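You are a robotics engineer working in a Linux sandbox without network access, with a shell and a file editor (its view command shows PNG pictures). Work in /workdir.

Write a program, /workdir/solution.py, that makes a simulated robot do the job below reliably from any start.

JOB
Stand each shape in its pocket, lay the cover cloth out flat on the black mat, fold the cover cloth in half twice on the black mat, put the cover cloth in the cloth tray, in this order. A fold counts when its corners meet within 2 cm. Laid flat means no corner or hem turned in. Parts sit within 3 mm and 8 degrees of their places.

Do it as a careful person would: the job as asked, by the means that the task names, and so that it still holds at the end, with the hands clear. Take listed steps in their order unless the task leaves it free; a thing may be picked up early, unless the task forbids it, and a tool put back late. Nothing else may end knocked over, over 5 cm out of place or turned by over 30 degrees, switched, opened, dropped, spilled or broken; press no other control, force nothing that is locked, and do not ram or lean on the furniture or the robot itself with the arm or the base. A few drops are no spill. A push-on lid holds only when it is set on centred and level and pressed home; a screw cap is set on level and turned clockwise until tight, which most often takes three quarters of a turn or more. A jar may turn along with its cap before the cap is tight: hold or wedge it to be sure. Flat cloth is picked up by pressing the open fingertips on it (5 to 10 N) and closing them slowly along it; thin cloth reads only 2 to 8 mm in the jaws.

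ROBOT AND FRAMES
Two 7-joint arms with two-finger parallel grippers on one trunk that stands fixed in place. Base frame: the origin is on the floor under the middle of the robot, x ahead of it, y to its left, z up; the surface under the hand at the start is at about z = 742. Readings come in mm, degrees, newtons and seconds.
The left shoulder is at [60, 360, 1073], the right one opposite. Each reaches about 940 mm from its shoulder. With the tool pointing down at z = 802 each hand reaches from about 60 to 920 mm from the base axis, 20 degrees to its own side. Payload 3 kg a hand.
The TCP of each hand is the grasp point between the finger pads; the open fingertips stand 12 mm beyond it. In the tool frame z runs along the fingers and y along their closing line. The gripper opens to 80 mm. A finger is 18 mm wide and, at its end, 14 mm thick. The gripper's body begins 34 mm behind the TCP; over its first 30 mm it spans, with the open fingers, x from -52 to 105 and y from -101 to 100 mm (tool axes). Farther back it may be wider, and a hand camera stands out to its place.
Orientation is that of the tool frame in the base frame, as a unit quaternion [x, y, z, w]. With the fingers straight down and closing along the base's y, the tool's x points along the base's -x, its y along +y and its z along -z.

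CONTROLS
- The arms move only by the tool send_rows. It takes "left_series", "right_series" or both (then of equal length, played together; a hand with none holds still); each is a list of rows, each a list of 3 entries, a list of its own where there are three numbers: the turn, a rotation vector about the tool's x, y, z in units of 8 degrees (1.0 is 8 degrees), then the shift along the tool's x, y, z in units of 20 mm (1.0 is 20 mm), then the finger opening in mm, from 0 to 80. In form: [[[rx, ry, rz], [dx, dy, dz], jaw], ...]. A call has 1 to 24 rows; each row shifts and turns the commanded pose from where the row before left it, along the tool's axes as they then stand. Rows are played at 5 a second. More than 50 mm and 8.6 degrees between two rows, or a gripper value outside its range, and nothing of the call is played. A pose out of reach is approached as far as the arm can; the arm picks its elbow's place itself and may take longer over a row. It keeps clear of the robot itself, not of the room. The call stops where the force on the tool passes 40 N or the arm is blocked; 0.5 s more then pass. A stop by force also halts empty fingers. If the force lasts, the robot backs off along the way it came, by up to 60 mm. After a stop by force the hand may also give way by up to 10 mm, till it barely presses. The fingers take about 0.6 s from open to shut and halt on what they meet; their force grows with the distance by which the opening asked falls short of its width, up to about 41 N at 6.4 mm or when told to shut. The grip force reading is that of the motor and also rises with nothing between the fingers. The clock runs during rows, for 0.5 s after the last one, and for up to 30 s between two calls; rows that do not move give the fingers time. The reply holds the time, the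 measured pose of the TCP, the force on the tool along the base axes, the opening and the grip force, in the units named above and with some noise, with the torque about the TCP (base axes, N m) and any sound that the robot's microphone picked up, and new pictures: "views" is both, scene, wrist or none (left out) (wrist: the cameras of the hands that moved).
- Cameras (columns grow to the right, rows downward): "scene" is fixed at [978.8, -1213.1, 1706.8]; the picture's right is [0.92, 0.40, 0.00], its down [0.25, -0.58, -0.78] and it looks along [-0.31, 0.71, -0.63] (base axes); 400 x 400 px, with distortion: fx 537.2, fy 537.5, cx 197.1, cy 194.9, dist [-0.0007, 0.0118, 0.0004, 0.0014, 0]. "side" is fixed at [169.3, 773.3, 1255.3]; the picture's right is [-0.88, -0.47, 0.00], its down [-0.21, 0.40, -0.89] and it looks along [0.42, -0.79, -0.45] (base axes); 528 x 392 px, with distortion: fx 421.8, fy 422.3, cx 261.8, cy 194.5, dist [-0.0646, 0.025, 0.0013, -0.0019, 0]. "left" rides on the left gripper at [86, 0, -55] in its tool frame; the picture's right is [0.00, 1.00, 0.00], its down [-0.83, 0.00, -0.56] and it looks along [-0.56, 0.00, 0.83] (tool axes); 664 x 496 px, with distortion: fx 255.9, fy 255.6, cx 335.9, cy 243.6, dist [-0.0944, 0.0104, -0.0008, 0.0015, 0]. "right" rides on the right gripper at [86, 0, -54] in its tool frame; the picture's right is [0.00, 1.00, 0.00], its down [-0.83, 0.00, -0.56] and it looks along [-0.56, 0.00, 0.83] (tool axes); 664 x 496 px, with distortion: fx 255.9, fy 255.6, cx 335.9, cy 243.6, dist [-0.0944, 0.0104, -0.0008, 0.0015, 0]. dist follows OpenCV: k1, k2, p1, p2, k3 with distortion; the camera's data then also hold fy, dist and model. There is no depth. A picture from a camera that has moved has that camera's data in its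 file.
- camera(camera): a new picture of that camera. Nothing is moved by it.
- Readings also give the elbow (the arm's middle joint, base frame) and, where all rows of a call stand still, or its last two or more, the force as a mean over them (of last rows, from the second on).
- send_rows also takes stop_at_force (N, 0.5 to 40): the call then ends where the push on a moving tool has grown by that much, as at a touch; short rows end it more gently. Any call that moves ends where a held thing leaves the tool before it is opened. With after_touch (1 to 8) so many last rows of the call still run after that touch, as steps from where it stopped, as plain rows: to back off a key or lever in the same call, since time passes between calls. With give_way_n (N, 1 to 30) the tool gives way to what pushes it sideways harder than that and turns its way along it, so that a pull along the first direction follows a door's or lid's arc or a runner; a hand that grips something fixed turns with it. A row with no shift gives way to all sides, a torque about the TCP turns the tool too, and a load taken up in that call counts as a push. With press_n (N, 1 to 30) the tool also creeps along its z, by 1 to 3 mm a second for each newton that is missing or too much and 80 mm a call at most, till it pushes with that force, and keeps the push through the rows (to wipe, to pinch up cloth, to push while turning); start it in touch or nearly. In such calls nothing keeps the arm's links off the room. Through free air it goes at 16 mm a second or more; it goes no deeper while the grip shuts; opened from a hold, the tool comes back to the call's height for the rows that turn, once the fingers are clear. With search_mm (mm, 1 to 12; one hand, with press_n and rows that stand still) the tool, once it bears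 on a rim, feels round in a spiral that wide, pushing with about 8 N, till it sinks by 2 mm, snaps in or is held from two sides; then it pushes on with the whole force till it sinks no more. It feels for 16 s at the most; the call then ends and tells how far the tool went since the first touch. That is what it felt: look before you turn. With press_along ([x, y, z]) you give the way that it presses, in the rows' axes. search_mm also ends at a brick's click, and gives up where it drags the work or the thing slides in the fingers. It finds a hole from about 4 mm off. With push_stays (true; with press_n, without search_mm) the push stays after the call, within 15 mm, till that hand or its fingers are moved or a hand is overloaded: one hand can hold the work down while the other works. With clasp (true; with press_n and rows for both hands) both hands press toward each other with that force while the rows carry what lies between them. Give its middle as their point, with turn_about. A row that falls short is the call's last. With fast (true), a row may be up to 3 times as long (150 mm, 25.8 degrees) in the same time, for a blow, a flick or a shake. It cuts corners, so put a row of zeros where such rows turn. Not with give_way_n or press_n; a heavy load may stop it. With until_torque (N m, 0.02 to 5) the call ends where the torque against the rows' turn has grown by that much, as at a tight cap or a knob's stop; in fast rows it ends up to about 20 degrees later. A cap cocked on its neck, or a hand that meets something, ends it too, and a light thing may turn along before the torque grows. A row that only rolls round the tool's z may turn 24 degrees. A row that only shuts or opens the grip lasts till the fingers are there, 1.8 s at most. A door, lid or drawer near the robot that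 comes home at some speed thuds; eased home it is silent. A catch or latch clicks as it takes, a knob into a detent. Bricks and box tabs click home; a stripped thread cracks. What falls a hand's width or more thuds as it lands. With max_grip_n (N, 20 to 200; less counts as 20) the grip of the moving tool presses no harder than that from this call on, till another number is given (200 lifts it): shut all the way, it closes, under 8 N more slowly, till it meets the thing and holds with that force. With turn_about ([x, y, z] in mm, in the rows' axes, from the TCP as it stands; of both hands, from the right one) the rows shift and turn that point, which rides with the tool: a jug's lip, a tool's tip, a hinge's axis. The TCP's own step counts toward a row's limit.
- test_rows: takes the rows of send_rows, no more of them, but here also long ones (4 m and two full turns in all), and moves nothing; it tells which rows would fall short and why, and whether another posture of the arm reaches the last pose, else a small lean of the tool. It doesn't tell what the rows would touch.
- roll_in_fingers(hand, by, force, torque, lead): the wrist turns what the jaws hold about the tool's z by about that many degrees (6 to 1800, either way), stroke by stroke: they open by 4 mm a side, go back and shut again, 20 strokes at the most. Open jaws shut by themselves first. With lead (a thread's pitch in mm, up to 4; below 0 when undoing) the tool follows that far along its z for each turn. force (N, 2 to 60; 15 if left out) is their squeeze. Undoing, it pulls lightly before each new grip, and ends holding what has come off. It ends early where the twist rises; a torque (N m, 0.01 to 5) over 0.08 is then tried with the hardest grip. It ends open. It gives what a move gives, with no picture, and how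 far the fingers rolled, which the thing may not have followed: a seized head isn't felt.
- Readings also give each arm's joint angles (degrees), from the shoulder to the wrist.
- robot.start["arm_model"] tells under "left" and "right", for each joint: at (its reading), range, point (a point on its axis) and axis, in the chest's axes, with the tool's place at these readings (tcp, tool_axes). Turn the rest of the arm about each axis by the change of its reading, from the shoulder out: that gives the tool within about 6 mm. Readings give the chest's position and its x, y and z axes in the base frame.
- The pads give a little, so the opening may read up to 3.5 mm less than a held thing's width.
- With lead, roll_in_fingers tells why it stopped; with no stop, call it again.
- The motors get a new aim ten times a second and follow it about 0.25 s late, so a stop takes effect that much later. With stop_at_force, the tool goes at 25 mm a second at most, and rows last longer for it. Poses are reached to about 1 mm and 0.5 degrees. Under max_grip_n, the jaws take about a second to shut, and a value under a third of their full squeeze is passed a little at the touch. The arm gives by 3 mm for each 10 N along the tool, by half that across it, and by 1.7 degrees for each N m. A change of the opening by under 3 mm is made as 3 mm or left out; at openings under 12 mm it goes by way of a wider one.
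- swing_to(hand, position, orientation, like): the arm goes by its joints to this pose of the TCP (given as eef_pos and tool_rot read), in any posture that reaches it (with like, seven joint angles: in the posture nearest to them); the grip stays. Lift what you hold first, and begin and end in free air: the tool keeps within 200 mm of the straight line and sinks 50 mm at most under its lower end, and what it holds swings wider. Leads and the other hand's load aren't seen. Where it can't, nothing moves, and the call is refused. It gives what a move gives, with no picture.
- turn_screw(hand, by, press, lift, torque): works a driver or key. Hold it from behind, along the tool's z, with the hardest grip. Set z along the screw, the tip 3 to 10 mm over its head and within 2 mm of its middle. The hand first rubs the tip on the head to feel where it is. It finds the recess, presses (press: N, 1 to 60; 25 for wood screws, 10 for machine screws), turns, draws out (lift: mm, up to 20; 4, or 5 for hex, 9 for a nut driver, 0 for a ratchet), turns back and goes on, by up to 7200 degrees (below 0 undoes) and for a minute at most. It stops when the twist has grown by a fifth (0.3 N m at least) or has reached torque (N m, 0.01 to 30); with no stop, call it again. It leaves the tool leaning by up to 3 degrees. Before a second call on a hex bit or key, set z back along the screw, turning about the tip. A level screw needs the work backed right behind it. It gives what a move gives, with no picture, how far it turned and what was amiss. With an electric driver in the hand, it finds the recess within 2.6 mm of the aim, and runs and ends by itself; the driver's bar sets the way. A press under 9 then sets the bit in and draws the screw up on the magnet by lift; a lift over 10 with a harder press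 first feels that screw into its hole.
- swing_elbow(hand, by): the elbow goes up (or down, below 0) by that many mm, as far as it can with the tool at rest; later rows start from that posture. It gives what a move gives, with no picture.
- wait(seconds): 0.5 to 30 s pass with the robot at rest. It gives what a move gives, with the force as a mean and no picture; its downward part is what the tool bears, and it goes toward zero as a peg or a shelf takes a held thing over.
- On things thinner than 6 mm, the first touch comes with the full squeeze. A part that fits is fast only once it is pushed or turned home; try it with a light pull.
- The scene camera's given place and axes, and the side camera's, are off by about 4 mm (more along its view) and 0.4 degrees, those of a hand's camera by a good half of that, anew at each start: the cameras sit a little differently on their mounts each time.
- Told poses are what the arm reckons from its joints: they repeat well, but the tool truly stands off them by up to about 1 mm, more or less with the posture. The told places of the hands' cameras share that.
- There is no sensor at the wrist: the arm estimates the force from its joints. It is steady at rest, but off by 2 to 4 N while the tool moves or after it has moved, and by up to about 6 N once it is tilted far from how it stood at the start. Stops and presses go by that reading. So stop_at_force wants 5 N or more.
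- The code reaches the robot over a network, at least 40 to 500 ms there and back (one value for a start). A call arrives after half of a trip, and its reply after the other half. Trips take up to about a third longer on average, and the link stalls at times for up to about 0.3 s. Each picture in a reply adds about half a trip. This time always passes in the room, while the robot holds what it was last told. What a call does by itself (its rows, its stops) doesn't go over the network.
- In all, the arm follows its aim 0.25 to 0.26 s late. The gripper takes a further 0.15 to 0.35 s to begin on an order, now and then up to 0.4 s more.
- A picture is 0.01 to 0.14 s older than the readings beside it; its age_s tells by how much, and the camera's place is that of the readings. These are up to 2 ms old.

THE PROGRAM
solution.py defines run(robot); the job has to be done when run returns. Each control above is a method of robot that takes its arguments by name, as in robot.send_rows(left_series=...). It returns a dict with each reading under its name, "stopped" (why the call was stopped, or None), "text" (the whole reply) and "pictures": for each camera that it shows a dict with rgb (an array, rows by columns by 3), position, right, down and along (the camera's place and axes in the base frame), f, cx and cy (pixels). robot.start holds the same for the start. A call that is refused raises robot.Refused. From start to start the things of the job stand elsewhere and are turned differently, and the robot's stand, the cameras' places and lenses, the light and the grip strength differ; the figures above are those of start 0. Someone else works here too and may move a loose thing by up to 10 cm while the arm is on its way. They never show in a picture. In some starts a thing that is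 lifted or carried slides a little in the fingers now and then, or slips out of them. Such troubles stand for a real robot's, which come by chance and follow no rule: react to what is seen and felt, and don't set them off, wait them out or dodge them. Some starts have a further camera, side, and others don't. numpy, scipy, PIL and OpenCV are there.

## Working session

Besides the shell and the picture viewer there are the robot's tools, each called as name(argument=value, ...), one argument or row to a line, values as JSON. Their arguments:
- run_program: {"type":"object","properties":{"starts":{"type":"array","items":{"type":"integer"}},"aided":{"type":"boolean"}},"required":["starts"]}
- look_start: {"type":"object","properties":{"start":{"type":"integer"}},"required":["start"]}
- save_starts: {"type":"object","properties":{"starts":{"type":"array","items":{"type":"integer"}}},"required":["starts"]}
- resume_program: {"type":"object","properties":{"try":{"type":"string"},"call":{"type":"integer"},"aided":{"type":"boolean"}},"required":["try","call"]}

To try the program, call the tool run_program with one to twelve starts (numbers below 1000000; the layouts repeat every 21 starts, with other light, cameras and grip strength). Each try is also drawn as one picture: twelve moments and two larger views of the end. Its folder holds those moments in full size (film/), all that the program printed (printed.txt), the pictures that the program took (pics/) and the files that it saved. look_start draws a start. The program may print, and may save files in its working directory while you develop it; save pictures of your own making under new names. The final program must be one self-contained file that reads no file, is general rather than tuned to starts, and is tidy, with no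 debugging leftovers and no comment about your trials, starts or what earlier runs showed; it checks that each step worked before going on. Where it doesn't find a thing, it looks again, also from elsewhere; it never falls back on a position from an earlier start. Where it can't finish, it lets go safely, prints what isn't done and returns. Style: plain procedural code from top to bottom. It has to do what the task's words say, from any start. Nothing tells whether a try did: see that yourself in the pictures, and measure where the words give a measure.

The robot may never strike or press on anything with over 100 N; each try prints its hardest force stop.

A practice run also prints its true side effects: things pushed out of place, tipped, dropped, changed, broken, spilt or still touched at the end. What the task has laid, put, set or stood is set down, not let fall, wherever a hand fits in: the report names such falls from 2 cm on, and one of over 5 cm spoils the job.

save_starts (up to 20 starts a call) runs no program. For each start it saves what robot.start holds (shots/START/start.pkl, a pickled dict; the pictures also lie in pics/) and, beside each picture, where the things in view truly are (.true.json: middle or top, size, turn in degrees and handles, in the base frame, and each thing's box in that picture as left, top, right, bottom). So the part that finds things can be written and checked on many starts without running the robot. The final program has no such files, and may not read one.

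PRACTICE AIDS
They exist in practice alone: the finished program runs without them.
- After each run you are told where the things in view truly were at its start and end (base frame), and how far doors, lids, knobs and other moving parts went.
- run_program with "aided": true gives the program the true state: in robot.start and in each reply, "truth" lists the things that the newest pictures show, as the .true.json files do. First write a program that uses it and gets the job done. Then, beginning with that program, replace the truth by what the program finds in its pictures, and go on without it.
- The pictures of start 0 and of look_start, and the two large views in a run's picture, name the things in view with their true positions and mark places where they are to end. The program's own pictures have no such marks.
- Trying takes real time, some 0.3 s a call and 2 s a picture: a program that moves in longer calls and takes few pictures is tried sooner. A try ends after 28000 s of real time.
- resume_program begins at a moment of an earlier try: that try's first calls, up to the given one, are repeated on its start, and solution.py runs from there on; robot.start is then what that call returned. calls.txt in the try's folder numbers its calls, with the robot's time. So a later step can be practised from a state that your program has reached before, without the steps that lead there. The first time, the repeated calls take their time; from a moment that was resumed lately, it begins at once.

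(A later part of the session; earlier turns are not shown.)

```bash
cd /workdir && ls . src dev runs | head -150 && wc src/* && cat src/a_base.py
```

```text
.:
dev
out
pics
runs
shots
solution.py
src
start0

dev:
base0.py
base1.py
build.sh
colstat.py
crop.py
e1.py
e10.py
e11.py
e12.py
e13.py
e14.py
e15.py
e16.py
e17.py
e2.py
e3.py
e4.py
e5.py
e6.py
e7.py
e8.py
e9.py
mont.py
off.py
show.sh
summ.py
t1.py
t2.py
vis.py

runs:
003_start2
004_start2
004_start4
004_start5
005_start5
006_start5
007_start5
008_start5
009_start5
010_start5
011_start5
012_start5
013_start5
014_start5
015_start5
016_start5
017_start5
018_start5
019_start5
020_start5
021_start5
022_start5
023_start5
024_start5
025_start5
026_start5
027_start5
028_start5
029_start5

src:
a_base.py
b_shapes.py
z_main.py
  402  2191 18380 src/a_base.py
  518  3100 26626 src/b_shapes.py
    6     5    85 src/z_main.py
  926  5296 45091 total
"""Stands eight shapes in their pockets, lays the cloth flat, folds it twice and puts it in the tray.

Lengths are in mm and angles in degrees, in the base frame. A pose is the array
[x, y, z, yaw, lean_x, lean_y, jaw]: yaw is the heading in which the hand's camera faces, and lean is
how far the fingers point away from straight down, as a vector in the plane of the table.
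"""
import itertools

import cv2
import numpy as np
from scipy.optimize import least_squares
from scipy.spatial.transform import Rotation
import time, pickle, traceback  #D

HANDS = ("left", "right")
SIDE = {"left": 1.0, "right": -1.0}
OTHER = {"left": "right", "right": "left"}
TABLE_Z = 740.0
MAT_Z = 742.0
MAT_HALF = 218.0
GRID_LINES = np.arange(-180, 181, 40.0)

READINGS = {}                                       # the robot's latest readings
ASKED_JAW = {}                                      # the opening last asked of each hand
MOUNT = {hand: np.zeros(6) for hand in HANDS}       # turn and shift of each camera on its mount
PLACES = {}                                         # where things were last seen


class Trouble(Exception):
    """A step did not work out."""


DEV = {'t0': time.time(), 'n': 0}  #D
def log(*a):  #D
    if 'file' not in DEV: DEV['file'] = open('log.txt', 'w'); np.set_printoptions(precision=1, suppress=True, linewidth=250)  #D
    print('%6.1f %4d #%d' % (READINGS.get('t', 0), time.time() - DEV['t0'], DEV['n'] - 1), *[str(x).replace('\n', '') for x in a], file=DEV['file'], flush=True)  #D
def truth(name):  #D
    return next((t for t in READINGS.get('truth') or [] if t['name'] == name), {})  #D
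# ---------------------------------------------------------------- geometry

def norm(vector):
    return float(np.linalg.norm(vector))


def unit(vector):
    return np.asarray(vector, float) / max(norm(vector), 1e-9)


def wrap(angle, period=360.0):
    return (angle + period / 2) % period - period / 2


def heading(vector):
    return float(np.degrees(np.arctan2(vector[1], vector[0])))


def toward(angle):
    return np.stack([np.cos(np.radians(angle)), np.sin(np.radians(angle))], -1)


def placed(points, place):
    """Points of a thing's own plane, with the thing at place = (x, y, yaw)."""
    return np.asarray(points, float) @ np.array([toward(place[2]), toward(place[2] + 90)]) + place[:2]


def at_height(points, z):
    points = np.asarray(points, float)
    return np.concatenate([points, np.full(points.shape[:-1] + (1,), z)], -1)


def rectangle(half_x, half_y):
    return np.array([[half_x, half_y], [-half_x, half_y], [-half_x, -half_y], [half_x, -half_y]], float)


def hull(points):
    return cv2.convexHull(np.asarray(points, np.float32))[:, 0].astype(float)


def side_normals(polygon):
    """Outward normals of the sides of a counter-clockwise polygon."""
    sides = np.roll(polygon, -1, 0) - polygon
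    return sides[:, ::-1] * [1, -1] / np.linalg.norm(sides, axis=1, keepdims=True)


def along_sides(polygon, spacing):
    """Points spread along a polygon's sides, and their outward normals."""
    points, normals = [], []
    for start, end, normal in zip(polygon, np.roll(polygon, -1, 0), side_normals(polygon)):
        count = max(1, round(norm(end - start) / spacing))
        points += [start + (end - start) * (k + 0.5) / count for k in range(count)]
        normals += [normal] * count
    return np.array(points), np.array(normals)


def gap_between(first, second):
    """The room between two convex polygons; below zero where they overlap."""
    ways = np.vstack([side_normals(first), -side_normals(second)]).T
    return float(((second @ ways).min(0) - (first @ ways).max(0)).max())


# ---------------------------------------------------------------- moving

def pose(xy, z, yaw=0.0, lean=(0, 0), jaw=np.nan):
    return np.array([xy[0], xy[1], z, yaw, lean[0], lean[1], jaw], float)


def shifted(start, by=(0, 0), z=None, up=0.0, jaw=np.nan):
    return pose(start[:2] + by, (start[2] if z is None else z) + up, start[3], start[4:6], jaw)


def lean_matrix(lean):
    return Rotation.from_rotvec([lean[1], -lean[0], 0], degrees=True).as_matrix()


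def tool_axes(target):
    spin = Rotation.from_euler("z", target[3], degrees=True).as_matrix()
    return lean_matrix(target[4:6]) @ spin @ np.diag([-1.0, 1.0, -1.0])


def shoulder(hand):
    return np.array([60.0, 360.0 * SIDE[hand], 1073.0])


def outward(hand, xy):
    return unit(np.asarray(xy[:2]) - shoulder(hand)[:2])


def easy_yaw(hand, xy):
    """The yaw in the middle of the wrist's range at this place."""
    return heading(outward(hand, xy)) - 45 * SIDE[hand]


def wrist_yaw(hand, yaw, xy):
    """The yaw within the wrist's range that comes nearest to this heading."""
    middle = easy_yaw(hand, xy)
    return middle + float(np.clip(wrap(yaw - middle), -150, 150))


def spare_reach(hand, target):
    """How much farther the arm could stretch at this pose."""
    fingers = tool_axes(target)[:, 2]
    arm = target[:3] - 207 * fingers - shoulder(hand)
    along = arm @ fingers
    return 712 - float(np.hypot(along, norm(arm - along * fingers) - 88))


def note(reply):
    READINGS.update(reply)
    DEV['n'] += 1  #D
    return reply


def where(hand):
    axes = Rotation.from_quat(READINGS[hand + "_tool_rot"]).as_matrix()
    position = READINGS[hand + "_eef_pos"]
    lean = unit(axes[:2, 2]) * np.degrees(np.arccos(np.clip(-axes[2, 2], -1, 1)))
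    yaw = heading(-(lean_matrix(lean).T @ axes)[:2, 0])
    by_joint = heading(outward(hand, position)) + SIDE[hand] * READINGS[hand + "_joint angles"][6]
    return pose(position, position[2], by_joint + wrap(yaw - by_joint), lean, ASKED_JAW.get(hand, opening(hand)))


def opening(hand):
    return float(np.clip(READINGS[hand + "_grip_width"], 0, 80))


def move(robot, paths, step=45.0, **options):
    """Leads each hand through its poses, the hands in step with each other. Tells whether all arrived."""
    paths = {hand: np.vstack([where(hand), path]) for hand, path in paths.items()}
    turn_step = 22.0 if options.get("fast") else 7.8
    rows = {hand: [] for hand in paths}
    for leg in range(1, len(next(iter(paths.values())))):
        changes = [path[leg] - path[leg - 1] for path in paths.values()]
        count = int(max(max(norm(change[:3]) / step, norm(change[3:6] * [1, 1.15, 1.15]) / turn_step)
                        for change in changes)) + 1
        for hand, path in paths.items():
            if np.isnan(path[leg, 6]):
                path[leg, 6] = path[leg - 1, 6]
            between = np.linspace(path[leg - 1], path[leg], count + 1)
            for before, after in zip(between, between[1:]):
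                to_tool = tool_axes(before).T
                turn = Rotation.from_matrix(to_tool @ tool_axes(after)).as_rotvec(degrees=True)
                shift = to_tool @ (after[:3] - before[:3])
                rows[hand].append([(turn / 8).tolist(), (shift / 20).tolist(), float(path[leg, 6])])
    for first in range(0, len(next(iter(rows.values()))), 24):
        series = {hand + "_series": rows[hand][first:first + 24] for hand in paths}
        if note(robot.send_rows(**series, **options))["stopped"]:
            log('   stopped:', READINGS['stopped'][:120])  #D
            break
    ASKED_JAW.update({hand: path[-1, 6] for hand, path in paths.items()})
    misses = [where(hand) - path[-1] for hand, path in paths.items()]
    for (h, w), m in zip(paths.items(), misses): log('  mv', h[0], np.round(w[-1]).astype(int).tolist(), 'err', m[:6], 'F', READINGS[h + '_wrist_force'], 'w', opening(h), READINGS[h + '_grip_force'], 'q', np.round(READINGS[h + '_joint angles']).astype(int).tolist(), READINGS['text'].split('chest axes')[1].partition('\n')[2][:300], READINGS['text'][:200] if norm(m[:3]) > 8 and not READINGS['stopped'] else '')  #D
    return not READINGS["stopped"] and all(norm(miss[:3]) < 8 and norm(miss[3:6]) < 4 for miss in misses)


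def go(robot, paths, step=45.0, **options):
    """A move that has to arrive."""
    if not move(robot, paths, step, **options):
        raise Trouble("a hand did not get to its place")


def travel(robot, hand, target):
    """Takes a hand through free air, rising first and sinking last; by its joints if need be."""
    start = where(hand)
    top = max(start[2], target[2])
    path = [shifted(start, z=min(top, max(start[2], 850))), shifted(target, z=min(top, max(target[2], 850))), target]
    if move(robot, {hand: path}):
        return
    try:
        note(robot.swing_to(hand=hand, position=path[1][:3].tolist(),
                            orientation=Rotation.from_matrix(tool_axes(target)).as_quat().tolist()))
    except robot.Refused as refusal:
        raise Trouble("a hand cannot get to its place") from refusal
    log('SWUNG', hand, where(hand))  #D
    last = target.copy()
    last[3] = where(hand)[3] + wrap(target[3] - where(hand)[3])
    go(robot, {hand: last})


def hold_still(robot, hands, jaws, **options):
    """Rows that only set the fingers' opening."""
    rows = [[[0, 0, 0], [0, 0, 0], float(jaw)] for jaw in jaws]
    note(robot.send_rows(**{hand + "_series": rows for hand in hands}, **options))
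    ASKED_JAW.update({hand: float(jaws[-1]) for hand in hands})
    for h in hands: log('  jaw', h[0], jaws, READINGS[h + '_eef_pos'], 'F', READINGS[h + '_wrist_force'], 'w', opening(h), READINGS[h + '_grip_force'], READINGS['stopped'] or '', READINGS['text'].split('chest axes')[1].partition('\n')[2][:300])  #D


def stand_aside(robot, hand):
    rest = pose((430, 430 * SIDE[hand]), 1000)
    if norm((where(hand) - rest)[:3]) > 30:
        travel(robot, hand, rest)


# ---------------------------------------------------------------- seeing

def camera_frame(picture, mount=None):
    """The camera's place and its axes (right, down, along), set right by how it sits on its mount."""
    mount = MOUNT[picture["hand"]] if mount is None else mount
    axes = np.array([picture["right"], picture["down"], picture["along"]], float).T
    return picture["position"] + axes @ mount[3:], axes @ Rotation.from_rotvec(mount[:3], degrees=True).as_matrix()


def to_rays(picture, points, mount=None):
    """Points of the room as the pinhole camera sees them, at unit depth."""
    origin, axes = camera_frame(picture, mount)
    local = (points - origin) @ axes
    return local[..., :2] / np.maximum(local[..., 2:], 1e-3)


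def to_pixels(picture, points):
    x, y = np.moveaxis(np.clip(to_rays(picture, points), -4, 4), -1, 0)
    k1, k2, p1, p2, k3 = picture["dist"]
    r = x * x + y * y
    gain = 1 + r * (k1 + r * (k2 + r * k3))
    return np.stack([picture["cx"] + picture["f"] * (x * gain + 2 * p1 * x * y + p2 * (r + 2 * x * x)),
                     picture["cy"] + picture["fy"] * (y * gain + 2 * p2 * x * y + p1 * (r + 2 * y * y))], -1)


def pixel_rays(picture, pixels):
    lens = np.array([[picture["f"], 0, picture["cx"]], [0, picture["fy"], picture["cy"]], [0, 0, 1]])
    return cv2.undistortPointsIter(np.asarray(pixels, float).reshape(-1, 1, 2), lens, np.array(picture["dist"], float),
                                   None, None, (cv2.TERM_CRITERIA_COUNT, 25, 0))[:, 0]


def onto_plane(picture, rays, z, mount=None):
    origin, axes = camera_frame(picture, mount)
    ways = at_height(rays, 1.0) @ axes.T
    return origin[:2] + ways[..., :2] * (z - origin[2]) / np.minimum(ways[..., 2:], -1e-3)


def prepare(picture, hand, tool):
    """Adds white-balanced colours, and a mask of what the hand's own gripper leaves in view."""
    picture = dict(picture, hand=hand, tool=tool, position=np.array(picture["position"], float))
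    rgb = cv2.GaussianBlur(np.asarray(picture["rgb"], np.float32), (0, 0), 0.7)
    height, width = rgb.shape[:2]
    gripper_white = rgb[int(0.92 * height):int(0.98 * height), int(0.3 * width):int(0.7 * width)].mean((0, 1))
    picture["colour"] = rgb * (gripper_white.mean() / gripper_white)
    picture["hsv"] = cv2.cvtColor(picture["colour"], cv2.COLOR_RGB2HSV)
    picture["grey"] = picture["colour"].mean(2)
    free = np.zeros((height, width), np.uint8)
    free[3:int(0.81 * height), 3:-3] = 1
    half = tool[6] / 2
    tip = [(x, y, z) for x in (-10, 10) for y in (half - 1, half + 16) for z in (17, -9)]
    link = [(x, y, z) for x in (-13, 13) for y, z in ((half + 3, -9), (half + 19, -9), (half / 2 + 8, -38), (half / 2 + 44, -34))]
    for side, part in itertools.product((-1, 1), (tip, link)):
        corners = (np.array(part) * [1, side, 1]) @ tool_axes(tool).T + tool[:3]
        cv2.fillConvexPoly(free, hull(to_pixels(picture, corners)).astype(np.int32), 0)
    picture["free"] = cv2.erode(free, np.ones((5, 5), np.uint8))
    return picture


def look(robot, hand):
    picture = note(robot.camera(camera=hand))["pictures"][hand]
    pickle.dump((picture, hand, shifted(where(hand), jaw=opening(hand)), READINGS.get('truth'), MOUNT, PLACES), open('look%03d.pkl' % (DEV['n'] - 1), 'wb'))  #D
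    return prepare(picture, hand, shifted(where(hand), jaw=opening(hand)))


def sample(picture, layer, points):
    """What a layer of the picture holds at a grid of points of the room; zero outside the picture."""
    pixels = to_pixels(picture, points).astype(np.float32)
    return cv2.remap(np.asarray(layer, np.float32), pixels[..., 0], pixels[..., 1], cv2.INTER_LINEAR)


def floor_grid(low, high, cell, z):
    """The points of a level map whose rows run along x and whose columns run along y."""
    xs, ys = np.arange(low[0], high[0], cell), np.arange(low[1], high[1], cell)
    return at_height(np.stack(np.meshgrid(xs, ys, indexing="ij"), -1), z)


def disc(radius):
    return cv2.getStructuringElement(cv2.MORPH_ELLIPSE, (2 * radius + 1, 2 * radius + 1))


def colour_mask(picture, colour):
    hue, hue_range, least_saturation = colour
    hsv = picture["hsv"]
    return ((abs(wrap(hsv[..., 0] - hue)) < hue_range) & (hsv[..., 1] > least_saturation)
            & (hsv[..., 1] * hsv[..., 2] > 14))


def peak_offsets(response, offsets):
    """Where each row of the response peaks, and how high."""
    rows = np.arange(len(response))
    best = np.clip(response.argmax(1), 1, len(offsets) - 2)
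    before, top, after = (response[rows, best + k] for k in (-1, 0, 1))
    fraction = np.clip((after - before) / np.maximum(4 * top - 2 * before - 2 * after, 1e-6), -0.5, 0.5)
    return offsets[best] + fraction * (offsets[1] - offsets[0]), top


# ---------------------------------------------------------------- the mat and the cameras' mounts

def locate_mat(pictures):
    """The middle of the dark square with light table all round it."""
    grid = floor_grid((100, -650), (1100, 450), 4.0, MAT_Z)
    dark = np.zeros(grid.shape[:2], np.float32)
    for picture in pictures:
        red = picture["colour"][..., 0]
        light = red > 0.5 * np.percentile(red[picture["free"] > 0], 92)
        dark += sample(picture, np.where(light, -1.0, 1.0) * picture["free"], grid)
    offsets = abs(np.arange(-60, 61) * 4.0)
    beyond = np.maximum.outer(offsets, offsets) - MAT_HALF
    pattern = -np.sign(beyond) * (abs(beyond) < 16)
    score = cv2.filter2D(np.clip(dark, -1, 1), -1, pattern / abs(pattern).sum(), borderType=cv2.BORDER_CONSTANT)
    log('mat score', score.max())  #D
    if score.max() < 0.45:
        raise Trouble("the mat is not to be seen")
    return grid[np.unravel_index(score.argmax(), score.shape)][:2]


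def trace_grid(picture, mat, search):
    """Finds the mat's printed lines: the rays to them, their places on the mat and their normals."""
    lines = np.array([(line, along) for line in GRID_LINES for along in np.arange(-205, 206, 10.0)])
    points = np.vstack([lines, lines[:, ::-1]])
    normals = np.repeat(np.eye(2), len(lines), 0)
    offsets = np.arange(-search - 4, search + 4.1, 0.5)
    probes = at_height(placed(points[:, None] + normals[:, None] * offsets[:, None], mat), MAT_Z)
    grey = cv2.GaussianBlur(sample(picture, picture["grey"], probes), (5, 1), 1.2)
    ridge = grey[:, 8:-8] / (np.maximum(grey[:, :-16], grey[:, 16:]) + 3)
    found, strength = peak_offsets(grey[:, 8:-8] * (ridge > 1.12), offsets[8:-8])
    plain = picture["free"] * (picture["hsv"][..., 1] * picture["hsv"][..., 2] < 16)
    seen = at_height(placed(points + normals * found[:, None], mat), MAT_Z)
    near = np.linalg.norm(seen - picture["position"], axis=1) < 1.7 * (picture["position"][2] - MAT_Z)
    good = (strength > 0) & near & (sample(picture, plain, probes).min(1) > 0.5)
    return to_rays(picture, seen[good]), points[good], normals[good]


def grid_misfit(guess, traces):
    """Guess holds the mat's place and both mounts; the mounts are expected to be only a little off."""
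    mounts = dict(zip(HANDS, guess[3:].reshape(2, 6)))
    misfits = [mount / [0.25, 0.25, 0.25, 2.5, 2.5, 3.5] for mount in mounts.values()]
    for picture, (rays, points, normals) in traces:
        seen = onto_plane(picture, rays, MAT_Z, mounts[picture["hand"]])
        misfits.append(((seen - placed(points, guess[:3])) * normals).sum(1))
    return np.concatenate(misfits)


def fit_mounts(pictures, middle):
    """Settles the mat's place and the cameras' mounts so that all pictures agree on the grid."""
    guess = np.concatenate([middle, [0], MOUNT["left"], MOUNT["right"]])
    for search in (12, 5, 2):
        traces = [(picture, trace_grid(picture, guess[:3], search)) for picture in pictures]
        guess = least_squares(grid_misfit, guess, args=(traces,), loss="soft_l1", f_scale=0.5).x
        MOUNT.update(zip(HANDS, guess[3:].reshape(2, 6)))
    log('MOUNT', np.round(guess, 2).tolist(), [len(t[1][0]) for t in traces], 'rms', np.median(abs(grid_misfit(guess, traces))), truth('black mat').get('top'))  #D
    return guess[:2]


def study_mat(robot):
    pictures = [look(robot, hand) for hand in HANDS]
    try:
        middle = locate_mat(pictures)
    except Trouble:
        for hand in HANDS:
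            travel(robot, hand, pose((600, 200 * SIDE[hand] - 80), 1100, lean=(-12, 0)))
            pictures.append(look(robot, hand))
        middle = locate_mat(pictures)
    for hand in reversed(HANDS):
        stand_aside(robot, OTHER[hand])
        for offset, yaw in (((-130, 20), 0), ((-60, 150), -80), ((0, 150), -160)):
            spot = middle + np.array(offset) * [1, SIDE[hand]]
            travel(robot, hand, pose(spot, 910, yaw * SIDE[hand]))
            pictures.append(look(robot, hand))
    PLACES["mat"] = fit_mounts(pictures, middle)
```

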